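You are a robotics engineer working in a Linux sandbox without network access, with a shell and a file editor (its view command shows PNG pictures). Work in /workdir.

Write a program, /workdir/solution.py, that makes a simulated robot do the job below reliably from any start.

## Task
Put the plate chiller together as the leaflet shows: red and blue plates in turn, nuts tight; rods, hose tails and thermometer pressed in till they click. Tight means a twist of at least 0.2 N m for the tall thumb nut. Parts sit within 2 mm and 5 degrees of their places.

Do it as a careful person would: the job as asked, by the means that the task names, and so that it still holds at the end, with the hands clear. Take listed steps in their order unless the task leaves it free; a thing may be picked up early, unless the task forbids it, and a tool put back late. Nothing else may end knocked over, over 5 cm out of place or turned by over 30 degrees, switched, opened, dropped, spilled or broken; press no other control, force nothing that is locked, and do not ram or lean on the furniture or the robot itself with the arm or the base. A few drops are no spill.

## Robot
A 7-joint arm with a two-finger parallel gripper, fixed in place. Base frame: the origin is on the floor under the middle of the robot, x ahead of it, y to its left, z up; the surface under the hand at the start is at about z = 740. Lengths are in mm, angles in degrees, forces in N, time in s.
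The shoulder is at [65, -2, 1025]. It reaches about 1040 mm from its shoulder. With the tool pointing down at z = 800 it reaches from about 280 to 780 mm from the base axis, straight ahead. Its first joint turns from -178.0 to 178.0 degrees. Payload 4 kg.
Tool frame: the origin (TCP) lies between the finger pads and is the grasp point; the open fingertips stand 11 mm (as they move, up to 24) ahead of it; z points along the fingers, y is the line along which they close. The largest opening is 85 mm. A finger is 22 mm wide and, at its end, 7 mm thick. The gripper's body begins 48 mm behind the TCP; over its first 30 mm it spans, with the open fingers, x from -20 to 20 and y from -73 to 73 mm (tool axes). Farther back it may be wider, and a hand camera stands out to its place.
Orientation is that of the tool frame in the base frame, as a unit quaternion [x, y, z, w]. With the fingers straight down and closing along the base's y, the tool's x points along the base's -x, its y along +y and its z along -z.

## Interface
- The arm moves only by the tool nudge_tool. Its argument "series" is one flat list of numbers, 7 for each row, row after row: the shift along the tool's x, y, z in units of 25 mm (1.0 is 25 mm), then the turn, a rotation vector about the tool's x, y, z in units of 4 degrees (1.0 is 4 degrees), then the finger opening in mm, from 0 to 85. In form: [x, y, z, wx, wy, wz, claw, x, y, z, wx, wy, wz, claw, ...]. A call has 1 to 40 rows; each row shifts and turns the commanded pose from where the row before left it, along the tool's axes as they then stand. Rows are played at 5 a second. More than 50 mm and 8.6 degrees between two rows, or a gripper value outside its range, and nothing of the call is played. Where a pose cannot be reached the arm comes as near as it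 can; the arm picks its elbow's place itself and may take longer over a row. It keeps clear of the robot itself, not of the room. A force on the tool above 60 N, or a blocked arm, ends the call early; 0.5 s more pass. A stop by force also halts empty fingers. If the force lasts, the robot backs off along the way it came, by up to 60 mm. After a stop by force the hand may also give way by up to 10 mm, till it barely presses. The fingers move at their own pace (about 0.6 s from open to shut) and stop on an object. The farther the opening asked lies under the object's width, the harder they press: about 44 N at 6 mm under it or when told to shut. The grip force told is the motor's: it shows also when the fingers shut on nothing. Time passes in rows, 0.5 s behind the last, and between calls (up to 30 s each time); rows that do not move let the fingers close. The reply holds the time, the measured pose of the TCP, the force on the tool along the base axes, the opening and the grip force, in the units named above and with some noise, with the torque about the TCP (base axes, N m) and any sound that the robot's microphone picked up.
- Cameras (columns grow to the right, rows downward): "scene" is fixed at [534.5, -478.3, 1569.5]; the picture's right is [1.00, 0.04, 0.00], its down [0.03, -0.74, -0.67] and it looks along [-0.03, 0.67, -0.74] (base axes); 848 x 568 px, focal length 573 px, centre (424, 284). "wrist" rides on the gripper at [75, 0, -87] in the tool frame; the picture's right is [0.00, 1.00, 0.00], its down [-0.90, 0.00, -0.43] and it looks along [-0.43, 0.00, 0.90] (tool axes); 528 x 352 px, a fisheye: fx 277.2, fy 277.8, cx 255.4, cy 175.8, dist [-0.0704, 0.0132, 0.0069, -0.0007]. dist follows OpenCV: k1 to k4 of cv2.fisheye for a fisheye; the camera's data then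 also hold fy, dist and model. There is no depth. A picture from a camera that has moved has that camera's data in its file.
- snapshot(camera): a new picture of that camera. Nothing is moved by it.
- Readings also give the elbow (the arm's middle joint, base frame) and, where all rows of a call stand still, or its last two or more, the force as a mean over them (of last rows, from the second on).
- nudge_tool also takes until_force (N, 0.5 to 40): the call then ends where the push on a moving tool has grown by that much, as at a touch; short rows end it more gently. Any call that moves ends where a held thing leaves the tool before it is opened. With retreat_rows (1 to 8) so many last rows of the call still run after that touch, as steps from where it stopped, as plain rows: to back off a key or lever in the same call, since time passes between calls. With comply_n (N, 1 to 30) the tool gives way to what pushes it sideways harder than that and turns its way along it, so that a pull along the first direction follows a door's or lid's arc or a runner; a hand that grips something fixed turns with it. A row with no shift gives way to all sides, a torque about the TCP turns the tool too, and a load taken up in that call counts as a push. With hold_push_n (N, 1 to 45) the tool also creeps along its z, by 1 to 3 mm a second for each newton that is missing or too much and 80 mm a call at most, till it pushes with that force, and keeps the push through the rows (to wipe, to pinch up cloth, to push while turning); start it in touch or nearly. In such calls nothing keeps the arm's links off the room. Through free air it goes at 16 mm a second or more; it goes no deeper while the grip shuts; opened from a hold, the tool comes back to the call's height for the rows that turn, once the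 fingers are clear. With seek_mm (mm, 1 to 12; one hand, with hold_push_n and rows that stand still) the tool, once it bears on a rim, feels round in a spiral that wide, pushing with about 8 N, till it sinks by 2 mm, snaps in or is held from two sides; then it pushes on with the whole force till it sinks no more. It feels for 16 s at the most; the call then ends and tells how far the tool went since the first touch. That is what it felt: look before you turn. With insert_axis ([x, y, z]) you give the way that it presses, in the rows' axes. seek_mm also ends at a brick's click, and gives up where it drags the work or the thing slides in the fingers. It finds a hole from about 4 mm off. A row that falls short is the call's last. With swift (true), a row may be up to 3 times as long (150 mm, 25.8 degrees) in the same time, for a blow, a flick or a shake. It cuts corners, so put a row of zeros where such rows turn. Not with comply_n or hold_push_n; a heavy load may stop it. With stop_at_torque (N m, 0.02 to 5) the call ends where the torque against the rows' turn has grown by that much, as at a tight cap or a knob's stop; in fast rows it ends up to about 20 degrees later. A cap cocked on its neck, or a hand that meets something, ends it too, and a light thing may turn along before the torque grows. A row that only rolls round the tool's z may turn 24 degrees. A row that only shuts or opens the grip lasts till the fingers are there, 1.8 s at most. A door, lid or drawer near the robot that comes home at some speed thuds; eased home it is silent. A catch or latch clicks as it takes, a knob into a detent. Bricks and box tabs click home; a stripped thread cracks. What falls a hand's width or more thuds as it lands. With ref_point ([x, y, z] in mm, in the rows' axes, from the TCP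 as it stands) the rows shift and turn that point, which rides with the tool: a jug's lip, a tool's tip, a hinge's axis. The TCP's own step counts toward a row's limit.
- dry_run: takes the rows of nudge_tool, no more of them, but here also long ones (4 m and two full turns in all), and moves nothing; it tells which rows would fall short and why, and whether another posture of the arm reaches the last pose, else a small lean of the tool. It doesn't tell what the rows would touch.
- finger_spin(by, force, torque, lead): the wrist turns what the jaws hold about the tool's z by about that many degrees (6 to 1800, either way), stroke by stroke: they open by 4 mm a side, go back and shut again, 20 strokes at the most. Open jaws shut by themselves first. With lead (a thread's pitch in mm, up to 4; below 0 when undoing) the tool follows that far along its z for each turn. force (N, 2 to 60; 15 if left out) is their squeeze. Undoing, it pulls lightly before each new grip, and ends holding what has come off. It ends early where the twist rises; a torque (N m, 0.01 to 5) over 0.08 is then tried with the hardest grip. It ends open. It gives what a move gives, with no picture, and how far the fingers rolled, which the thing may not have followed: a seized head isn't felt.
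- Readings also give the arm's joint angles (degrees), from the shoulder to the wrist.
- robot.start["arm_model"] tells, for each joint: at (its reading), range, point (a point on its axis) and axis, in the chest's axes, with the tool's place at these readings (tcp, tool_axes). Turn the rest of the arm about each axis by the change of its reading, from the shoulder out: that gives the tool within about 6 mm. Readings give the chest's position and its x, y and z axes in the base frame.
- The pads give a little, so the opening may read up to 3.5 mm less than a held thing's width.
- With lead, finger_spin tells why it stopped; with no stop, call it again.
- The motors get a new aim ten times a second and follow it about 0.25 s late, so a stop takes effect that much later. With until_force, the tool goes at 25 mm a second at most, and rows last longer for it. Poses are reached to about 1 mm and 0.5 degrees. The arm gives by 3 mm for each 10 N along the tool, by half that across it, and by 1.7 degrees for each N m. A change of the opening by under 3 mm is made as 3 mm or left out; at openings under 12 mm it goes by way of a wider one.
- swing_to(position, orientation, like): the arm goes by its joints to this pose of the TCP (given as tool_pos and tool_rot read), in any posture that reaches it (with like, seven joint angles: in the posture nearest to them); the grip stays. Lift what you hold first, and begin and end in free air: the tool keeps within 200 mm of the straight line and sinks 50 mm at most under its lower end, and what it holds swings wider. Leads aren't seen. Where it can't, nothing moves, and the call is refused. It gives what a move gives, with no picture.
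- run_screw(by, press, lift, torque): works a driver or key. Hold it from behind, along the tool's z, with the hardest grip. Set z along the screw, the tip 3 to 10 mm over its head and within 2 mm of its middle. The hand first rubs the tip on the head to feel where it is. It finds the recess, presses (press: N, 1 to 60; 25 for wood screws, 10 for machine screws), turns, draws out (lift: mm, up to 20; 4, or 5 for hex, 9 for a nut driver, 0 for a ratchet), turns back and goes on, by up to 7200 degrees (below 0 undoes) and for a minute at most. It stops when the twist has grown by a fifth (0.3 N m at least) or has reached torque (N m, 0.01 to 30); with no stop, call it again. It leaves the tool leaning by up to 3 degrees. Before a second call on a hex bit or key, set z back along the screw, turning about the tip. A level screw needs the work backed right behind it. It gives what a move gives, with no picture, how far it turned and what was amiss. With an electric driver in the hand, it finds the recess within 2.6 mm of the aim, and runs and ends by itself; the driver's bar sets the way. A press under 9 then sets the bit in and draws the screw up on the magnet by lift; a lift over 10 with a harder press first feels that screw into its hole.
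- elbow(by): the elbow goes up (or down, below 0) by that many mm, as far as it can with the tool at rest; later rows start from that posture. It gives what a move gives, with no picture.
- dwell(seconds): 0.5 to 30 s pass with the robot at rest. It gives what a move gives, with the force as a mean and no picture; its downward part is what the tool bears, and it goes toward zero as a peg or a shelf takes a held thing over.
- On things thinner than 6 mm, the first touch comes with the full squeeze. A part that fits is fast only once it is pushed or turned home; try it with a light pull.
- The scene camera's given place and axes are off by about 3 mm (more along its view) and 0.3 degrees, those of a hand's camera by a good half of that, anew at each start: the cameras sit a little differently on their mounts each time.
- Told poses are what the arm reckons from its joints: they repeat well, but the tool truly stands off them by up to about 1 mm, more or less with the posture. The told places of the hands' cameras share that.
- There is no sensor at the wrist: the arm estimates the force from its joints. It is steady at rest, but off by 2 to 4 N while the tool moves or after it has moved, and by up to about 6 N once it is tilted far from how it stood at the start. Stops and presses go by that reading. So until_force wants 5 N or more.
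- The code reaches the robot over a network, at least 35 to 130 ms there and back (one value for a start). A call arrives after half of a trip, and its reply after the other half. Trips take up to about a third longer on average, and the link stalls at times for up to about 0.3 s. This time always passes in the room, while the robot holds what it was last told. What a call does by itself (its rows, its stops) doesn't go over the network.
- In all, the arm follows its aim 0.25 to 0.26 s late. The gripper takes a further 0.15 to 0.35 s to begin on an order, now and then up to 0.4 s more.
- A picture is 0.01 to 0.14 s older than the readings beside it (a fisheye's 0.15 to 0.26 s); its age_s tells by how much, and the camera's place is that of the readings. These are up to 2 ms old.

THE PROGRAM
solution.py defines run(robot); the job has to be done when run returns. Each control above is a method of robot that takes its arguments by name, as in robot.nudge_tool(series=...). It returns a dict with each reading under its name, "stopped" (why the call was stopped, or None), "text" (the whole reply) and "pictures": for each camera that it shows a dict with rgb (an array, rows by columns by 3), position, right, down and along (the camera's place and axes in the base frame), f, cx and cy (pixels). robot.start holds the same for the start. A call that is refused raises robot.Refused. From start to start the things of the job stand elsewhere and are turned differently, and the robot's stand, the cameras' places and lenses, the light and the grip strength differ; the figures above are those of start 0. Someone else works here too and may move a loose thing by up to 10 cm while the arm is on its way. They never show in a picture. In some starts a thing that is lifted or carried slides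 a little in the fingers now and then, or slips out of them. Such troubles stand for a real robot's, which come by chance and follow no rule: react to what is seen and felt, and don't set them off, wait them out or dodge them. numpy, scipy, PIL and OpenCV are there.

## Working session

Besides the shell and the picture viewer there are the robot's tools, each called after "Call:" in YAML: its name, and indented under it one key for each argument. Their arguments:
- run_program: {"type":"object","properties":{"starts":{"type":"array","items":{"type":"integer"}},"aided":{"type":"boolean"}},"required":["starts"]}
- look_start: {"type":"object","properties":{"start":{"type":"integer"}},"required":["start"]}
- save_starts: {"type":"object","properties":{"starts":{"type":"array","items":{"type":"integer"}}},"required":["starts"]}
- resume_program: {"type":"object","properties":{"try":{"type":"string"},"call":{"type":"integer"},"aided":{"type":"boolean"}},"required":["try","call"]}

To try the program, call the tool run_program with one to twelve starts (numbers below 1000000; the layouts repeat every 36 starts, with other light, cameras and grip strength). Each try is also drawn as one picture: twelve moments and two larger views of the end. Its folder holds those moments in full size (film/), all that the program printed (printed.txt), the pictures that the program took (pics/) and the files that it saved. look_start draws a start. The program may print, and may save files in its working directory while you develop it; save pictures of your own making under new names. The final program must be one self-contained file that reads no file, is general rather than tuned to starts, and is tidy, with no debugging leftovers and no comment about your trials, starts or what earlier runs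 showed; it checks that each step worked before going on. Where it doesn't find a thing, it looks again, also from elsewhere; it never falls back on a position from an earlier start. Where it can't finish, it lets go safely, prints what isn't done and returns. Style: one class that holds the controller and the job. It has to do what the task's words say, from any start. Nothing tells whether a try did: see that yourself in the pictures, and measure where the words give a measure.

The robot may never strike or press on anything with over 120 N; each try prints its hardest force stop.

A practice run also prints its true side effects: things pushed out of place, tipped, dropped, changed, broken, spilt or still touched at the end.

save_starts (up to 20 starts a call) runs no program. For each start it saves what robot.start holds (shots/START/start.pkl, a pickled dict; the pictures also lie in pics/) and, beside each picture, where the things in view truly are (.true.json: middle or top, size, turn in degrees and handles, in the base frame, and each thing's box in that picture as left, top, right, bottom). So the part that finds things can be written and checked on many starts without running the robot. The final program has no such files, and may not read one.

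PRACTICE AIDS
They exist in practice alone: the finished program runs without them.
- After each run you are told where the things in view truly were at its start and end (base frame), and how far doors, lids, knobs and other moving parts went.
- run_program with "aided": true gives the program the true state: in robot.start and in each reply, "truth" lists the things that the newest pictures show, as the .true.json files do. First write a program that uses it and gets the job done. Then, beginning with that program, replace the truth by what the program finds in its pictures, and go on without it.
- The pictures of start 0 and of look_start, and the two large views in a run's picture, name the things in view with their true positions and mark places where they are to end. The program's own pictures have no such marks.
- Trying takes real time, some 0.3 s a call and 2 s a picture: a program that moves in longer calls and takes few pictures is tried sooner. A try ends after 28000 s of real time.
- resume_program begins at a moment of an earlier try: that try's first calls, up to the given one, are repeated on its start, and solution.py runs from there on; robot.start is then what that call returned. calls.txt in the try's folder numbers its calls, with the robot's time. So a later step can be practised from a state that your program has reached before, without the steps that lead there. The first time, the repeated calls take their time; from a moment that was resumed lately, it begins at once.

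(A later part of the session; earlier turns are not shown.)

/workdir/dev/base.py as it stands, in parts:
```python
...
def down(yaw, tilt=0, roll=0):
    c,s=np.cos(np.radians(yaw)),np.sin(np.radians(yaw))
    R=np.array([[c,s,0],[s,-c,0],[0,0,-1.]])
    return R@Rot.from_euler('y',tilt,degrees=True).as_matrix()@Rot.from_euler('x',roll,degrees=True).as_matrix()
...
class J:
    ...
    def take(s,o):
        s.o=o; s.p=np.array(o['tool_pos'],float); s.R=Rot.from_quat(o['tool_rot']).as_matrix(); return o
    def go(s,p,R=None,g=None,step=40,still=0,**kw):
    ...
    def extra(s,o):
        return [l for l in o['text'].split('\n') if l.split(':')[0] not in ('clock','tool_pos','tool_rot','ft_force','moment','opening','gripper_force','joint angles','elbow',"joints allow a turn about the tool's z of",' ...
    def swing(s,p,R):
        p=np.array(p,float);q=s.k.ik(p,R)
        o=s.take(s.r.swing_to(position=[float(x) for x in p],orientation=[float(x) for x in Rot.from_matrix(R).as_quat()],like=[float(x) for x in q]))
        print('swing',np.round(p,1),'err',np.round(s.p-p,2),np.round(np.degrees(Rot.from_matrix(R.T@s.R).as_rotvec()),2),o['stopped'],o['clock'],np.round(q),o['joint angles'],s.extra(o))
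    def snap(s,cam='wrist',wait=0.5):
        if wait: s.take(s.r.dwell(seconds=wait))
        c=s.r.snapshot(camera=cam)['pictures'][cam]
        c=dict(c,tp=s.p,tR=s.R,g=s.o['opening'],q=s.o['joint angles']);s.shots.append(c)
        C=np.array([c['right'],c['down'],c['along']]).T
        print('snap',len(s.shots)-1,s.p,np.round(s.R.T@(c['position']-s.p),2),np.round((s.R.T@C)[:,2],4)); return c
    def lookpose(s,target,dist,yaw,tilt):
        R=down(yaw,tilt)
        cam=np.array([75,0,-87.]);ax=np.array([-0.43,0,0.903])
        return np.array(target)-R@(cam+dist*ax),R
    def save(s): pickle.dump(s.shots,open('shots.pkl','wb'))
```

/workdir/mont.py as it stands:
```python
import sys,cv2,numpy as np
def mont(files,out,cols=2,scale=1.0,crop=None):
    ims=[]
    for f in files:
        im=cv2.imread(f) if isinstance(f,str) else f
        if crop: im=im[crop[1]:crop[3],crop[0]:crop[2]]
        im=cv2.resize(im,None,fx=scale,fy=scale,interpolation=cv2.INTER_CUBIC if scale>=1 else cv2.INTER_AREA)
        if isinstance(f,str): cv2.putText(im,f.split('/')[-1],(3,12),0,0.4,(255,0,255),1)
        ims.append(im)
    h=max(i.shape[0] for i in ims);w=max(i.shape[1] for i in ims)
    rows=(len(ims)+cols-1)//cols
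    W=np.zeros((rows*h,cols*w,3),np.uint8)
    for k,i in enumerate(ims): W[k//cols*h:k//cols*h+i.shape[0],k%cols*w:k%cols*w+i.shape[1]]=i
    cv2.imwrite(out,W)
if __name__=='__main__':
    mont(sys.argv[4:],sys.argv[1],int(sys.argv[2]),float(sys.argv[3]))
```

View /workdir/runs/005_start0/film.png

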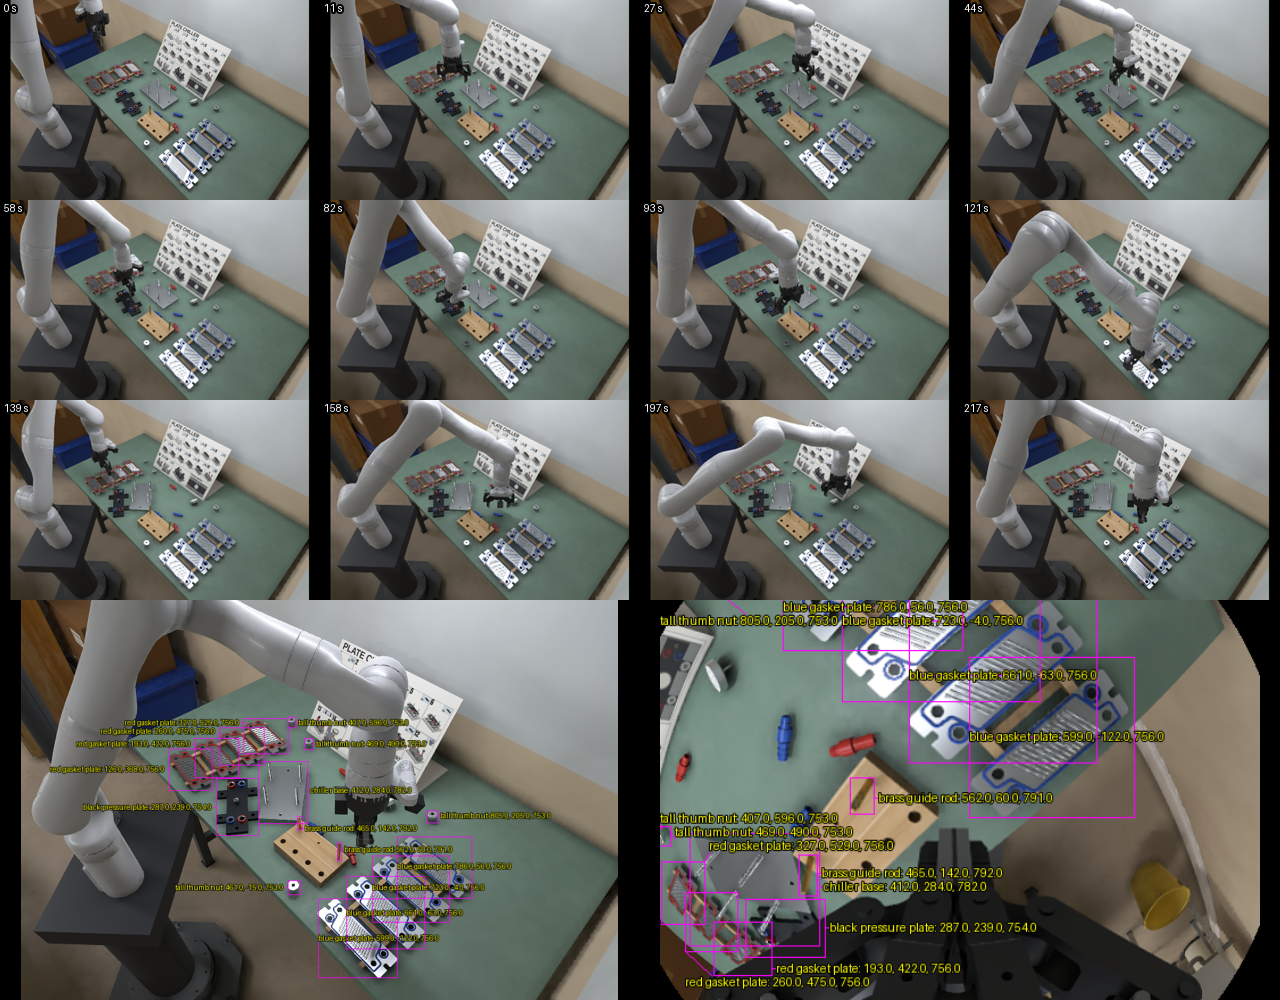

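```bash
cd /workdir; cat > dev/cam.py <<'E'
import numpy as np, cv2, pickle
from scipy.spatial.transform import Rotation as Rot
a=np.radians(25.5)
M0=np.array([[0,1,0],[-np.cos(a),0,-np.sin(a)],[-np.sin(a),0,np.cos(a)]]).T
T0=np.array([75.05,0.2,-88.35])
class View:
    def __init__(s,c,cal=np.zeros(6)):
        s.c=c;s.rgb=c['rgb'];s.set(cal)
    def set(s,cal):
        c=s.c;s.p=c['tp']+c['tR']@(T0+cal[:3]);s.C=c['tR']@M0@Rot.from_rotvec(np.radians(cal[3:6])).as_matrix()
    def proj(s,P):
        d=(np.asarray(P,float)-s.p)@s.C;c=s.c;k=c['dist']
        r=np.hypot(d[...,0],d[...,1])+1e-9;t=np.arctan2(r,d[...,2]);t2=t*t
        m=t*(1+t2*(k[0]+t2*(k[1]+t2*(k[2]+t2*k[3]))))/r
        return np.stack([c['cx']+c['f']*m*d[...,0],c['cy']+c['fy']*m*d[...,1]],-1)
    def ray(s,uv):
        c=s.c;k=c['dist'];uv=np.asarray(uv,float)
        x=(uv[...,0]-c['cx'])/c['f'];y=(uv[...,1]-c['cy'])/c['fy'];rd=np.hypot(x,y)+1e-9;t=rd.copy()
        for _ in range(8):
            t2=t*t;t=rd/(1+t2*(k[0]+t2*(k[1]+t2*(k[2]+t2*k[3]))))
        return np.stack([np.sin(t)*x/rd,np.sin(t)*y/rd,np.cos(t)],-1)@s.C.T
    def hit(s,uv,z):
        r=s.ray(uv);return s.p+r*((z-s.p[2])/r[...,2])[...,None]
    def plane(s,o,u,v,w,h,res):
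        X,Y=np.meshgrid(np.arange(-w/2,w/2,res),np.arange(h/2,-h/2,-res))
        uv=s.proj(np.array(o)+X[...,None]*u+Y[...,None]*v).astype('f4')
        return cv2.remap(s.rgb,uv[...,0],uv[...,1],cv2.INTER_CUBIC)[...,::-1].copy()
    def ortho(s,o,yaw,w,h,res,grid=10):
        c,n=np.cos(np.radians(yaw)),np.sin(np.radians(yaw))
        im=s.plane(o,np.array([c,n,0]),np.array([-n,c,0]),w,h,res)
        if grid: ticks(im,w,h,res,grid)
        return im
def ticks(im,w,h,res,grid):
    for x in np.arange(-(w//2//grid)*grid,w/2,grid):
        for y in np.arange(-(h//2//grid)*grid,h/2,grid):
            cv2.circle(im,(int(round((x+w/2)/res)),int(round((h/2-y)/res))),2 if (x%50==0 and y%50==0) else 1,(0,255,255) if x*y else (255,0,255),-1)
def load(run,cal=np.zeros(6)): return [View(c,cal) for c in pickle.load(open(f'/workdir/runs/{run}/shots.pkl','rb'))]
E
python3 - <<'E'
import sys;sys.path.insert(0,'dev')
from cam import *
from mont import mont
V=load('005_start0')
mont([V[2].ortho([504,304,752],-47,220,130,.27),V[3].ortho([504,304,752],-47,220,130,.27),V[6].ortho([339,243,750],-56,220,130,.27),V[8].ortho([339,243,750],-56,220,130,.27),
V[14].ortho([599,-122,756],-46,220,130,.27),V[17].ortho([193,422,756],-51,220,130,.27),V[10].ortho([490,80,770],-44,220,130,.27),V[12].ortho([490,80,770],-44,220,130,.27)],'v/a.png',2)
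E
```

```text
(no output)
```

View /workdir/v/a.png

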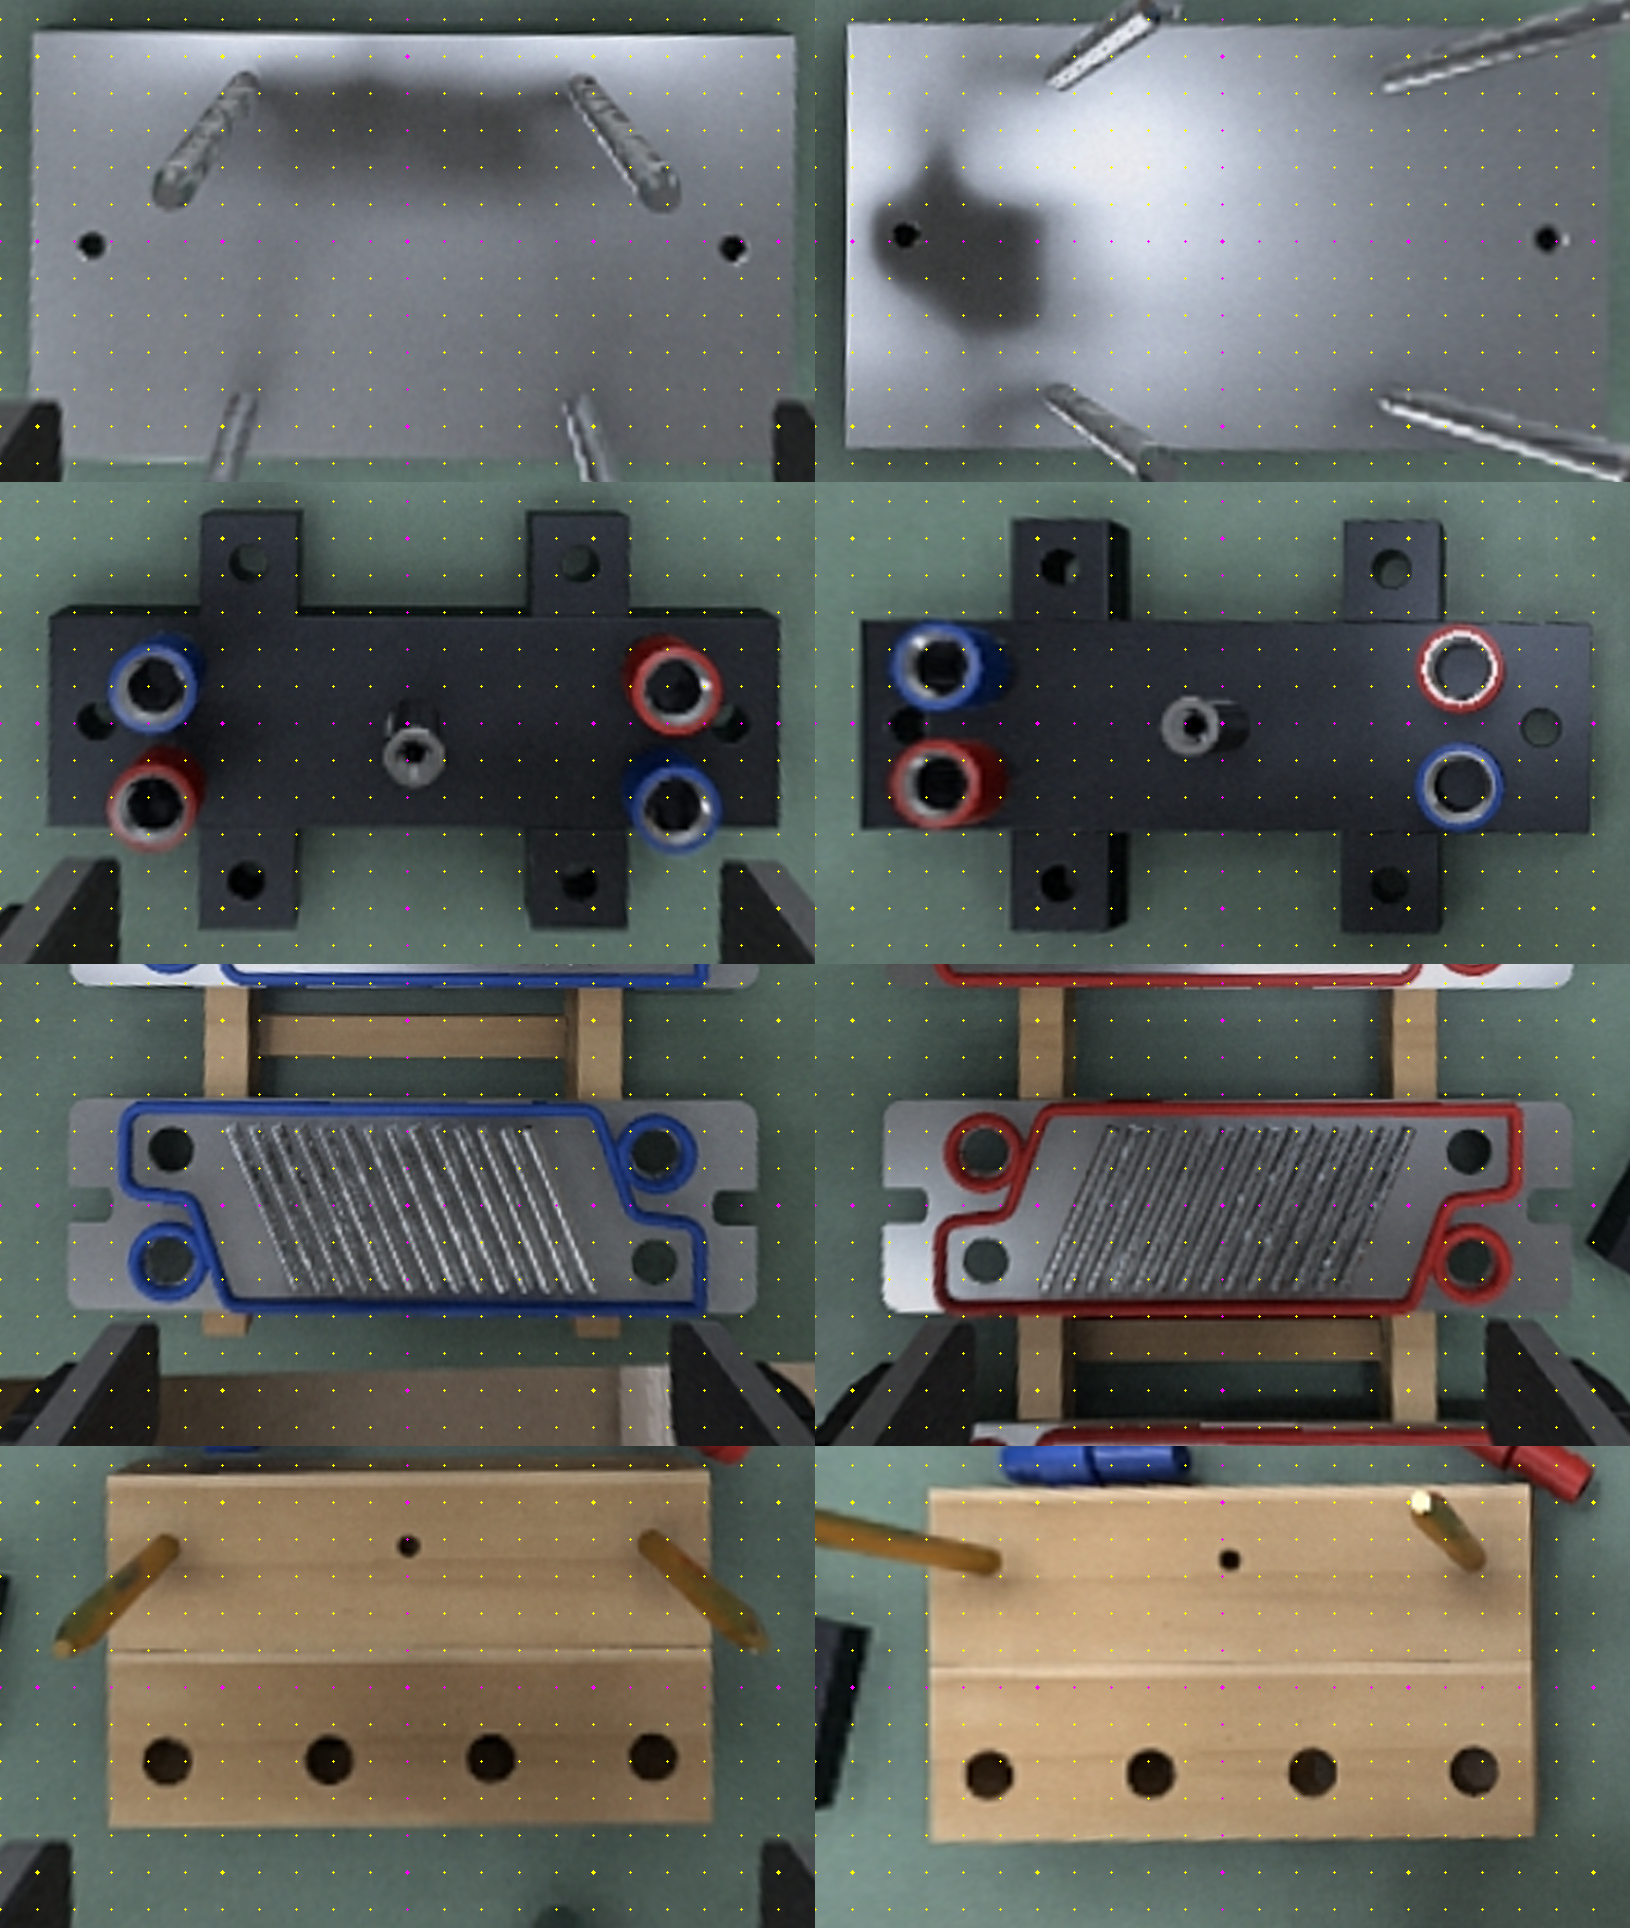

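```bash
cd /workdir; cat > dev/ba.py <<'E'
import sys;sys.path.insert(0,'/workdir/dev')
from cam import *
from scipy.ndimage import map_coordinates, gaussian_filter1d
from scipy.optimize import least_squares
def samp(v,P):
    uv=v.proj(P);sh=uv.shape[:-1];uv=uv.reshape(-1,1,2).astype('f4')
    if not hasattr(v,'lin'): v.lin=((v.rgb/255.)**2.2).astype('f4')
    return np.stack([map_coordinates(v.lin[...,k],[uv[:,0,1],uv[:,0,0]],order=3,mode='nearest') for k in range(3)],-1).reshape(*sh,3)
def circ(v,c,r,span=3.,sign=1):
    c=np.array(c,float);a=np.linspace(0,2*np.pi,32,endpoint=False);n=np.c_[np.cos(a),np.sin(a),0*a]
    uv=v.proj(c)
    if not(15<uv[0]<513 and 10<uv[1]<215 or 180<uv[0]<340 and 10<uv[1]<320): return None
    for it in range(4):
        t=np.arange(-span,span,.05)
        I=np.clip(samp(v,c+n[:,None]*(r+t)[None,:,None]).mean(-1),0,1)**.6
        g=sign*gaussian_filter1d(I,6,axis=1,order=1,mode='nearest');k=g.argmax(1);w=g.max(1).clip(1e-9)
        A=np.c_[n[:,:2],np.ones(32)];w0=np.minimum(w,np.median(w));w=w0
        for _ in range(8):
            x=np.linalg.lstsq(A*w[:,None],t[k]*w,rcond=None)[0];e=t[k]-A@x;w=w0/np.sqrt(1+(e/.2)**2)**2
        c[:2]+=x[:2];rr=r+x[2];span=max(1.2,span*.6)
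    return v.proj(c),rr,np.median(abs(e))
def frame(o,yaw): 
    R=Rot.from_euler('z',yaw,degrees=True).as_matrix();return lambda p:np.array(o,float)+R@np.array(p,float)
if __name__=='__main__':
    V=load('005_start0',np.array([0,-1,3,0,0,0]))
    F={};B=frame([504,304,0],-47);P=frame([339,243,0],-56);K=frame([490,80,0],-44);Q=frame([599,-122,0],-46)
    for s in(-1,1):
        F['b',s]=(B([s*85,0,752]),3.3,[2,3,4,5])
        F['pr',s]=(P([s*85,0,750]),5,[6,7,8,9])
        for t in(-1,1):
            F['ps',s,t]=(P([s*44,t*42,750]),5,[6,7,8,9])
            F['po',s,t]=(P([s*65,t*15,764]),7,[6,7,8,9])
            F['q',s,t]=(Q([s*64,t*14.5,756]),6,[14,15,16])
    F['well']=(P([0,0,768]),3,[6,7,8,9])
    F['kt']=(K([0,36,768]),3,[10,11,12,13])
    for i in range(4): F['k',i]=(K([-64.5+43*i,-21,768]),6.4,[10,11,12,13])
    keys=list(F);X=np.array([F[k][0] for k in keys]);cal=np.array([0,-1,3,0,0,0.,0])
    for rep in range(3):
        obs=[]
        for i,k in enumerate(keys):
            for vi in F[k][2]:
                V[vi].set(cal);o=circ(V[vi],X[i],F[k][1],3 if rep==0 else 1.5)
                if o and o[2]<.15: obs.append((i,vi,o[0],o[1]))
        def res(x):
            for v in V: v.set(x[:6])
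            Y=x[7:].reshape(-1,3);c0=np.array([255.4,175.8])
            return np.r_[np.concatenate([(V[vi].proj(Y[i])-c0)*(1+x[6]*FS)+c0-uv for i,vi,uv,r in obs]),.01*(Y-X).ravel(),x[6]*.001]
        FS=float(sys.argv[1])
        s=least_squares(res,np.r_[cal,X.ravel()],loss='soft_l1',f_scale=.3);cal=s.x[:7];X=s.x[7:].reshape(-1,3)
        print(np.round(cal,3),len(obs),np.sqrt(np.mean(s.fun[:2*len(obs)]**2)))
    for i,k in enumerate(keys):
        o,y={'b':([504,304,0],-47),'p':([339,243,0],-56),'w':([339,243,0],-56),'k':([490,80,0],-44),'q':([599,-122,0],-46)}[k[0][0]]
        print(k,np.round(Rot.from_euler('z',-y,degrees=True).apply(X[i]-o),2),[round(o[3],2) for o in obs if o[0]==i])
    e=s.fun[:2*len(obs)].reshape(-1,2)
    for vi in range(2,17): print(vi,np.round(e[[o[1]==vi for o in obs]].mean(0),2),end=';')
E
python3 dev/ba.py 0; echo; python3 dev/ba.py 1 | head -4
```

```text
[ 7.3450e+00 -1.6380e+00 -1.6537e+01  2.0000e-03  1.0500e-01  2.4500e-01
  0.0000e+00] 63 0.15687795700669382
[ 1.0595e+01 -1.6880e+00 -2.3829e+01  7.0000e-03  1.0900e-01  1.2300e-01
  0.0000e+00] 66 0.16511596620956434
[ 11.953  -1.731 -27.323   0.045   0.116   0.122   0.   ] 70 0.17183124451851928
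('b', -1) [-9.5870e+01  5.1000e-01  7.5624e+02] [np.float64(3.81), np.float64(3.62), np.float64(3.8)]
('pr', -1) [-9.7380e+01  7.2000e-01  7.5114e+02] [np.float64(5.71), np.float64(6.06), np.float64(5.66), np.float64(5.53)]
('ps', -1, -1) [-51.22 -48.35 750.86] [np.float64(5.66), np.float64(5.64), np.float64(5.56), np.float64(5.36)]
('po', -1, -1) [-74.18 -16.16 765.92] [np.float64(7.48), np.float64(7.4), np.float64(7.37)]
('q', -1, -1) [-74.72 -17.24 751.34] [np.float64(6.83)]
('ps', -1, 1) [-50.79  49.45 750.57] [np.float64(5.78), np.float64(5.89), np.float64(5.49), np.float64(5.45)]
('po', -1, 1) [-74.83  17.81 764.91] [np.float64(7.86), np.float64(7.39)]
('q', -1, 1) [-76.22  17.52 756.41] [np.float64(6.77), np.float64(6.71), np.float64(6.87)]
('b', 1) [ 95.67  -0.87 756.77] [np.float64(3.68), np.float64(3.8), np.float64(3.82)]
('pr', 1) [ 9.8160e+01 -4.3000e-01  7.5033e+02] [np.float64(5.6), np.float64(5.71), np.float64(5.96), np.float64(5.85)]
('ps', 1, -1) [ 51.11 -49.02 750.82] [np.float64(5.59), np.float64(5.61), np.float64(5.69)]
('po', 1, -1) [ 75.12 -17.02 765.73] [np.float64(7.55), np.float64(7.36), np.float64(7.8), np.float64(7.53)]
('q', 1, -1) [ 76.56 -18.29 756.67] [np.float64(6.79), np.float64(6.87), np.float64(6.63)]
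('ps', 1, 1) [ 51.99  48.89 750.73] [np.float64(5.74), np.float64(5.64), np.float64(5.89), np.float64(5.6)]
('po', 1, 1) [ 75.26  16.6  765.64] [np.float64(7.65), np.float64(7.84), np.float64(7.58)]
('q', 1, 1) [ 76.7   16.47 757.16] [np.float64(6.75), np.float64(6.85)]
well [-2.1700e+00  3.0000e-01  7.7108e+02] []
kt [-6.0000e-01  4.0780e+01  7.6552e+02] [np.float64(3.37), np.float64(3.28), np.float64(3.2), np.float64(3.21)]
('k', 0) [-75.79 -26.07 765.22] [np.float64(7.09), np.float64(7.21), np.float64(7.04), np.float64(7.01)]
('k', 1) [-25.55 -25.81 765.28] [np.float64(7.11), np.float64(7.18), np.float64(7.1), np.float64(7.06)]
('k', 2) [ 24.83 -25.29 765.36] [np.float64(7.11), np.float64(7.15), np.float64(7.16), np.float64(7.15)]
('k', 3) [ 75.31 -25.18 765.06] [np.float64(7.09), np.float64(7.05), np.float64(7.17), np.float64(7.19)]
2 [-0.31 -0.14];3 [-0.23  0.25];4 [ 0.09 -0.02];5 [-0.04  0.03];6 [-0.03 -0.2 ];7 [-0.05  0.1 ];8 [0.09 0.12];9 [-0.   -0.06];10 [0.06 0.  ];11 [ 0.05 -0.04];12 [-0.03  0.02];13 [0.08 0.01];14 [-0.06 -0.21];15 [0.09 0.02];16 [-0.05  0.1 ];
[  4.899  -1.514 -12.027   0.068   0.079   0.26   -0.013] 63 0.15034698701750548
[ 7.4070e+00 -1.7010e+00 -1.8353e+01  1.3400e-01  1.1100e-01  3.2100e-01
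 -1.4000e-02] 63 0.1460060285996168
[ 9.088e+00 -1.708e+00 -2.186e+01  1.300e-01  1.050e-01  3.620e-01
```

```bash
cd /workdir; cat >> dev/base.py <<'E'
    def hop(s,p,R,zs=900,g=None):
        p=np.array(p,float)
        if s.p[2]<zs: s.go([s.p[0],s.p[1],zs])
        s.swing([p[0],p[1],max(zs,p[2])],R)
        s.go(p,R,g,step=25,still=2)
    def rows(s,rows,**kw):
        o=s.take(s.r.nudge_tool(series=[float(x) for r in rows for x in r],**kw))
        print('rows',s.p,o['tool_rot'],o['stopped'],o['clock'],'F',o['ft_force'],o['moment'],'g',o['opening'],o['gripper_force'],s.extra(o));return o
E
cat > solution.py <<'E'
import sys; sys.path.insert(0,'/workdir/dev')
from base import *
def run(robot):
    j=J(robot)
    j.hop([420,130,900],down(20))
    for i in range(10): j.rows([[0.2/25,0,0,0,0,0,85]])
    for i in range(3): j.rows([[0,0,0,0,0,0,85]])
    def L(t,d,y,tl=0,g=None):
        p,R=j.lookpose(t,d,y,tl); j.hop(p,R,g=g); j.snap(wait=0)
    B=np.array([504,304,750]);U=np.array([.682,-.731,0]);V=np.array([.731,.682,0])
    for o,d,y in [(0*U,330,43),(80*U,240,43),(-80*U,240,43),(-60*V,240,43),(0*U,240,133),(-60*U,330,133),(60*U,300,-47),(-60*U,240,-47),(-50*V,330,-110)]: L(B+o,d,y)
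    for t,d,y,tl in [([400,160,750],330,30,0),([400,160,750],330,120,0),([400,160,750],330,-60,0),([339,243,750],190,34,0),([490,80,770],230,46,0),([339,243,750],200,124,-35),([490,80,770],260,-44,-40),([504,304,790],250,133,-40)]: L(t,d,y,tl)
    j.save()
    for g in (85,70,56,40,26,18,8,0):
        if g==85: j.hop([400,70,790],down(100),g=g)
        else: j.go([400,70,790],down(100),g,still=4)
        j.go([400,70,740],down(100),step=2,until_force=6)
        o=j.take(robot.dwell(seconds=0.6));print('TOUCH',g,j.p,o['ft_force'],o['opening'])
    j.rows([[0,0,0,0,0,0,0]]);j.rows([[0,0,2/25,0,0,0,0]]);j.rows([[0,0,2/25,0,0,0,0]]);j.rows([[0,0,0,0,0,0,0]]);j.rows([[0,0,0,0,0,0,0]]);j.rows([[0,0,-2/25,0,0,0,0]]);j.rows([[0,0,-2/25,0,0,0,0]]);j.rows([[0,0,-2/25,0,0,0,0]]);j.rows([[0,0,-2/25,0,0,0,0]])
    j.go([400,70,900],g=85)
E
```

```text
(no output)
```

Call:
run_program:
  starts: [0]

```text
start 0: the program ran to its end; ended at 183 s after 111 calls; force stops 0; side effects: none; picture: runs/006_start0/film.png
truly, at the start (base frame, mm): chiller base middle [504.0, 304.0, 782.0], turned -47.0 degrees; red gasket plate middle [126.0, 368.0, 756.0], turned -51.0 degrees; red gasket plate middle [193.0, 422.0, 756.0], turned -51.0 degrees; red gasket plate middle [260.0, 475.0, 756.0], turned -51.0 degrees; red gasket plate middle [327.0, 529.0, 756.0], turned -51.0 degrees; blue gasket plate middle [599.0, -122.0, 756.0], turned -46.0 degrees; blue gasket plate middle [661.0, -63.0, 756.0], turned -46.0 degrees; blue gasket plate middle [723.0, -4.0, 756.0], turned -46.0 degrees; blue gasket plate middle [786.0, 56.0, 756.0], turned -46.0 degrees; black pressure plate middle [339.0, 243.0, 754.0], turned -56.0 degrees; brass guide rod middle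 [466.0, 151.0, 791.0], turned -44.0 degrees; brass guide rod middle [562.0, 61.0, 791.0], turned -44.0 degrees; tall thumb nut middle [407.0, 596.0, 753.0], turned 97.0 degrees; tall thumb nut middle [469.0, 490.0, 753.0], turned 19.0 degrees; tall thumb nut middle [461.0, -15.0, 753.0], turned 174.0 degrees; tall thumb nut middle [805.0, 205.0, 753.0], turned 76.0 degrees
truly, at the end (base frame, mm): chiller base middle [504.0, 304.0, 782.0], turned -47.0 degrees; red gasket plate middle [126.0, 368.0, 756.0], turned -51.0 degrees; red gasket plate middle [193.0, 422.0, 756.0], turned -51.0 degrees; red gasket plate middle [260.0, 475.0, 756.0], turned -51.0 degrees; red gasket plate middle [327.0, 529.0, 756.0], turned -51.0 degrees; blue gasket plate middle [599.0, -122.0, 756.0], turned -46.0 degrees; blue gasket plate middle [661.0, -63.0, 756.0], turned -46.0 degrees; blue gasket plate middle [723.0, -4.0, 756.0], turned -46.0 degrees; blue gasket plate middle [786.0, 56.0, 756.0], turned -46.0 degrees; black pressure plate middle [339.0, 243.0, 754.0], turned -56.0 degrees; brass guide rod middle [466.0, 151.0, 791.0], turned -44.0 degrees; brass guide rod middle [562.0, 61.0, 791.0], turned -44.0 degrees; tall thumb nut middle [407.0, 596.0, 753.0], turned 97.0 degrees; tall thumb nut middle [469.0, 490.0, 753.0], turned 19.0 degrees; tall thumb nut middle [461.0, -15.0, 753.0], turned 174.0 degrees; tall thumb nut middle [805.0, 205.0, 753.0], turned 76.0 degrees
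 69.7 764.4] [-1.9, 0.3, 1.1] 18.5
go [400.  70. 790.] err [ 0.   0.2 -0.7] [ 0.15  0.18 -0.14] None 162.1 F [-0.3, 0.8, 0.2] g 6.6 0.1 ['mean force: [-0.59, 0.65, 0.38]']
go [400.  70. 740.] err [ 0.3  0.9 24.4] [0.15 0.18 0.34] stopped in row 15: the force on the tool changed by as much as was asked; the commanded pose now lies on the row's line, as far along as the tool got 165.7 F [-0.3, -1.4, 0.6] g 6.6 0.1 ["stopped in row 15: the force on the tool changed by as much as was asked; the commanded pose now lies on the row's line, as far along as the tool got"]
TOUCH 8 [400.3  70.9 764.4] [-0.3, -1.5, 0.5] 6.6
go [400.  70. 790.] err [-0.5 -0.7 -0.6] [-0.25  0.06 -0.23] None 168.5 F [-1.6, -0.2, -1.1] g 0.0 35.0 ['mean force: [-1.67, -0.1, -0.69]']
go [400.  70. 740.] err [ 0.2 -1.  24.2] [-0.25  0.06 -0.23] stopped in row 15: the force on the tool changed by as much as was asked; the commanded pose now lies on the row's line, as far along as the tool got 172.3 F [-1.6, 0.5, 0.1] g 0.0 35.1 ["stopped in row 15: the force on the tool changed by as much as was asked; the commanded pose now lies on the row's line, as far along as the tool got"]
TOUCH 0 [400.1  69.  764.2] [-1.6, 0.3, -0.1] 0.0
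rows [400.1  69.  764.2] [0.641, 0.767, 0.002, 0.001] None 174.4 F [-1.6, 0.3, -0.2] [0.02, -0.26, -0.02] g 0.0 35.3 ['mean force: [-1.63, 0.31, -0.1]']
rows [400.1  69.  764.1] [0.641, 0.767, 0.002, 0.001] None 175.2 F [-2.4, 0.1, 4.4] [-0.01, -0.23, -0.03] g 0.0 34.9 []
rows [400.1  69.  764.1] [0.641, 0.767, 0.003, 0.001] None 176.0 F [-3.4, -0.3, 9.7] [-0.02, -0.21, -0.06] g 0.0 35.0 []
rows [400.1  69.  764.1] [0.642, 0.767, 0.003, 0.001] None 176.9 F [-3.4, -0.2, 9.7] [-0.04, -0.21, -0.04] g 0.0 34.2 ['mean force: [-3.37, -0.16, 9.62]']
rows [400.1  69.  764.1] [0.642, 0.767, 0.003, 0.001] None 177.8 F [-3.4, -0.1, 9.6] [-0.06, -0.21, -0.03] g 0.0 34.8 ['mean force: [-3.37, -0.13, 9.62]']
rows [400.1  69.  764.1] [0.642, 0.767, 0.003, 0.001] None 178.6 F [-2.4, 0.1, 4.7] [-0.02, -0.23, -0.04] g 0.0 34.2 []
rows [400.1  69.  764.2] [0.642, 0.767, 0.003, 0.001] None 179.5 F [-1.7, 0.6, -0.1] [0.01, -0.27, -0.02] g 0.0 34.2 []
rows [399.9  69.  766. ] [0.642, 0.767, 0.003, 0.0] None 180.3 F [-2.5, 0.0, -0.3] [0.08, -0.32, -0.1] g 0.0 35.1 []
rows [399.9  69.  768.2] [0.642, 0.767, 0.003, 0.001] None 181.2 F [-2.7, -1.5, -0.2] [0.25, -0.24, -0.05] g 0.0 34.8 []
go [400.  70. 900.] err [ 0.4  0.9 -0.2] [ 0.44 -0.37  0.32] None 182.8 F [-2.3, 0.4, -1.8] g 84.7 0.1 []
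```

```bash
cd /workdir; grep -E '^rows' runs/006_start0/printed.txt | head -13| cut -c1-70; grep TOUCH runs/006_start0/printed.txt
python3 - <<'E'
s=open('dev/ba.py').read()
s=s.replace("V=load('005_start0',np.array([0,-1,3,0,0,0]))","V=load('005_start0',np.array([0,-1,3,0,0,0]))[:17]+load('006_start0');N=list(range(17,len(V)))")
s=s.replace("for vi in F[k][2]:","for vi in F[k][2]+N:").replace("if o and o[2]<.15:","if o and o[2]<.2 and abs(o[1]-F[k][1])<1 and np.linalg.norm(o[0]-V[vi].proj(X[i]))<3:")
s=s.replace("[round(o[3],2) for o in obs if o[0]==i]","np.round(np.median([o[3] for o in obs if o[0]==i]),2),len([o[3] for o in obs if o[0]==i])").replace("range(2,17)","range(2,len(V))").replace("s*85,0","s*84,0")
open('dev/ba.py','w').write(s)
E
python3 dev/ba.py 0 2>/dev/null; echo; python3 dev/ba.py 1 2>/dev/null| head -8
```

```text
rows [420.5 130.8 900.3] [0.985, 0.174, 0.003, 0.001] None 8.5 F [-1.6
rows [420.4 130.3 900.4] [0.985, 0.174, 0.003, 0.001] None 9.3 F [-2.5
rows [420.4 130.3 900.3] [0.985, 0.174, 0.003, 0.001] None 10.2 F [-2.
rows [420.4 130.3 900.3] [0.985, 0.174, 0.003, 0.001] None 11.0 F [-2.
rows [421.4 130.4 900.3] [0.985, 0.174, 0.003, 0.001] None 11.9 F [-2.
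rows [421.3 130.4 900.3] [0.985, 0.174, 0.003, 0.001] None 12.7 F [-1.
rows [421.3 130.4 900.3] [0.985, 0.174, 0.003, 0.001] None 13.5 F [-2.
rows [421.4 130.4 900.3] [0.985, 0.174, 0.003, 0.001] None 14.3 F [-2.
rows [422.2 131.5 900.4] [0.985, 0.174, 0.003, 0.001] None 15.2 F [-1.
rows [422.2 131.4 900.4] [0.985, 0.174, 0.003, 0.001] None 16.0 F [-1.
rows [422.2 131.4 900.5] [0.985, 0.174, 0.003, 0.001] None 16.8 F [-1.
rows [422.2 131.3 900.4] [0.985, 0.174, 0.003, 0.001] None 17.7 F [-1.
rows [422.2 131.4 900.4] [0.985, 0.174, 0.003, 0.001] None 18.5 F [-1.
TOUCH 85 [400.1  70.5 775.5] [-1.9, -0.4, 3.6] 85.8
TOUCH 70 [400.   69.5 781.1] [-2.2, 0.8, 1.2] 70.3
TOUCH 56 [399.9  69.8 784.5] [-2.1, -0.9, 1.3] 56.3
TOUCH 40 [400.2  70.  781.6] [-3.0, 1.4, 0.6] 40.2
TOUCH 26 [400.   70.2 763.8] [-0.8, 0.8, 0.4] 26.2
TOUCH 18 [399.6  69.7 764.4] [-1.9, 0.3, 1.1] 18.5
TOUCH 8 [400.3  70.9 764.4] [-0.3, -1.5, 0.5] 6.6
TOUCH 0 [400.1  69.  764.2] [-1.6, 0.3, -0.1] 0.0
[-1.804 -1.388  2.793 -0.014  0.072  0.022  0.   ] 212 0.386118946918958
[-1.911 -1.428  3.093 -0.012  0.082  0.018  0.   ] 268 0.3226232539355868
[-1.873 -1.456  3.149 -0.018  0.09   0.016 -0.   ] 273 0.29153596227184725
('b', -1) [-8.4080e+01  4.0000e-02  7.5495e+02] 3.28 17
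('pr', -1) [-8.3480e+01  6.1000e-01  7.5024e+02] 5.12 10
('ps', -1, -1) [-43.91 -41.47 750.47] 4.81 15
('po', -1, -1) [-63.62 -13.87 763.29] 6.46 14
('q', -1, -1) [-63.22 -14.15 757.47] 5.94 6
('ps', -1, 1) [-43.4   42.37 750.21] 4.86 14
('po', -1, 1) [-63.45  15.2  763.21] 6.52 12
('q', -1, 1) [-63.61  14.55 756.09] 5.98 8
('b', 1) [ 83.99  -0.8  755.19] 3.1 17
('pr', 1) [ 8.4200e+01 -2.2000e-01  7.5029e+02] 5.09 14
('ps', 1, -1) [ 43.86 -42.02 750.49] 4.7 18
('po', 1, -1) [ 64.16 -14.53 763.33] 6.55 15
('q', 1, -1) [ 63.98 -15.12 756.31] 6.01 4
('ps', 1, 1) [ 44.39  41.97 750.05] 5.02 12
('po', 1, 1) [ 64.26  14.46 763.23] 6.54 15
('q', 1, 1) [ 64.    13.89 756.56] 5.61 6
well [2.1000e-01 5.2000e-01 7.6705e+02] 2.76 16
kt [-7.1000e-01  3.5620e+01  7.6569e+02] 2.82 14
('k', 0) [-66.24 -22.84 765.56] 6.61 13
('k', 1) [-22.28 -22.5  765.62] 6.63 14
('k', 2) [ 21.76 -22.03 765.74] 6.65 10
('k', 3) [ 65.78 -21.8  765.41] 6.65 9
2 [-0.2  -0.15];3 [-0.39  0.16];4 [ 0.04 -0.06];5 [ 0.17 -0.4 ];6 [-0.32 -0.28];7 [-0.01  0.06];8 [0.06 0.12];9 [-0.03 -0.04];10 [0.16 0.06];11 [ 0.04 -0.07];12 [-0.07  0.04];13 [ 0.17 -0.01];14 [ 0.13 -0.12];15 [0.19 0.15];16 [0.13 0.  ];17 [ 0.06 -0.11];18 [ 0.26 -0.45];19 [ 0.13 -0.14];20 [ 0.06 -0.45];21 [ 0.03 -0.01];22 [-0.19  0.27];23 [-0.14  0.22];24 [ 0.23 -0.06];25 [0.03 0.31];26 [-0.14  0.05];27 [0.24 0.13];28 [ 0.02 -0.09];29 [0.07 0.06];30 [ 0.03 -0.05];31 [-0.22 -0.09];32 [-0.16  0.07];33 [-0.23 -0.04];
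[-1.630e+00 -1.397e+00  2.486e+00 -1.800e-02  7.400e-02  2.200e-02
  1.000e-03] 212 0.38580297278595366
[-1.873 -1.409  3.112 -0.021  0.079  0.016 -0.   ] 266 0.31787377409119794
[-1.821 -1.465  3.091 -0.024  0.092  0.021  0.   ] 269 0.29786581744828905
('b', -1) [-8.4080e+01  4.0000e-02  7.5495e+02] 3.27 17
('pr', -1) [-8.351e+01  6.100e-01  7.502e+02] 5.12 11
('ps', -1, -1) [-43.86 -41.49 750.44] 4.86 14
('po', -1, -1) [-63.68 -13.77 763.28] 6.48 12
```

```bash
cd /workdir; python3 - <<'E'
import sys;sys.path.insert(0,'dev')
from cam import *
from mont import mont
cal=np.array([-1.87,-1.45,3.15,-.018,.09,.016])
V=load('005_start0',cal);W=load('006_start0',cal)
def side(v,o,w=80,h=80,res=.2):
    d=np.array(o)-v.p;d[2]=0;d/=np.linalg.norm(d)
    im=v.plane(o,np.array([d[1],-d[0],0]),np.array([0,0,1.]),w,h,res);ticks(im,w,h,res,5);return im
R=Rot.from_euler('z',-47,degrees=True)
st=lambda x,y:np.array([504,304,790])+R.apply([x,y-.4,0])
ims=[V[20].ortho([604,167,749],-22,80,80,.2,5),V[21].ortho([604,167,749],-22,80,80,.2,5),side(V[19],[461,-15,755]),side(V[14],[461,-15,755]),
 V[22].ortho([690,250,760],0,80,80,.2,5),V[23].ortho([690,250,760],0,80,80,.2,5),V[24].ortho([690,250,760],0,80,80,.2,5),side(W[16],st(-44,42)),
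 side(W[15],[562,61,795]),side(W[14],[339,243,760]),side(W[16],st(-44,-42)),V[14].ortho([599+.695*75,-122-.719*75,756.3],-46,80,80,.2,5)]
mont(ims,'v/a.png',4)
mont([V[i].rgb[150:,100:410,::-1] for i in (26,27,28,30)],'v/b.png',2,2)
E
```

```text
(no output)
```

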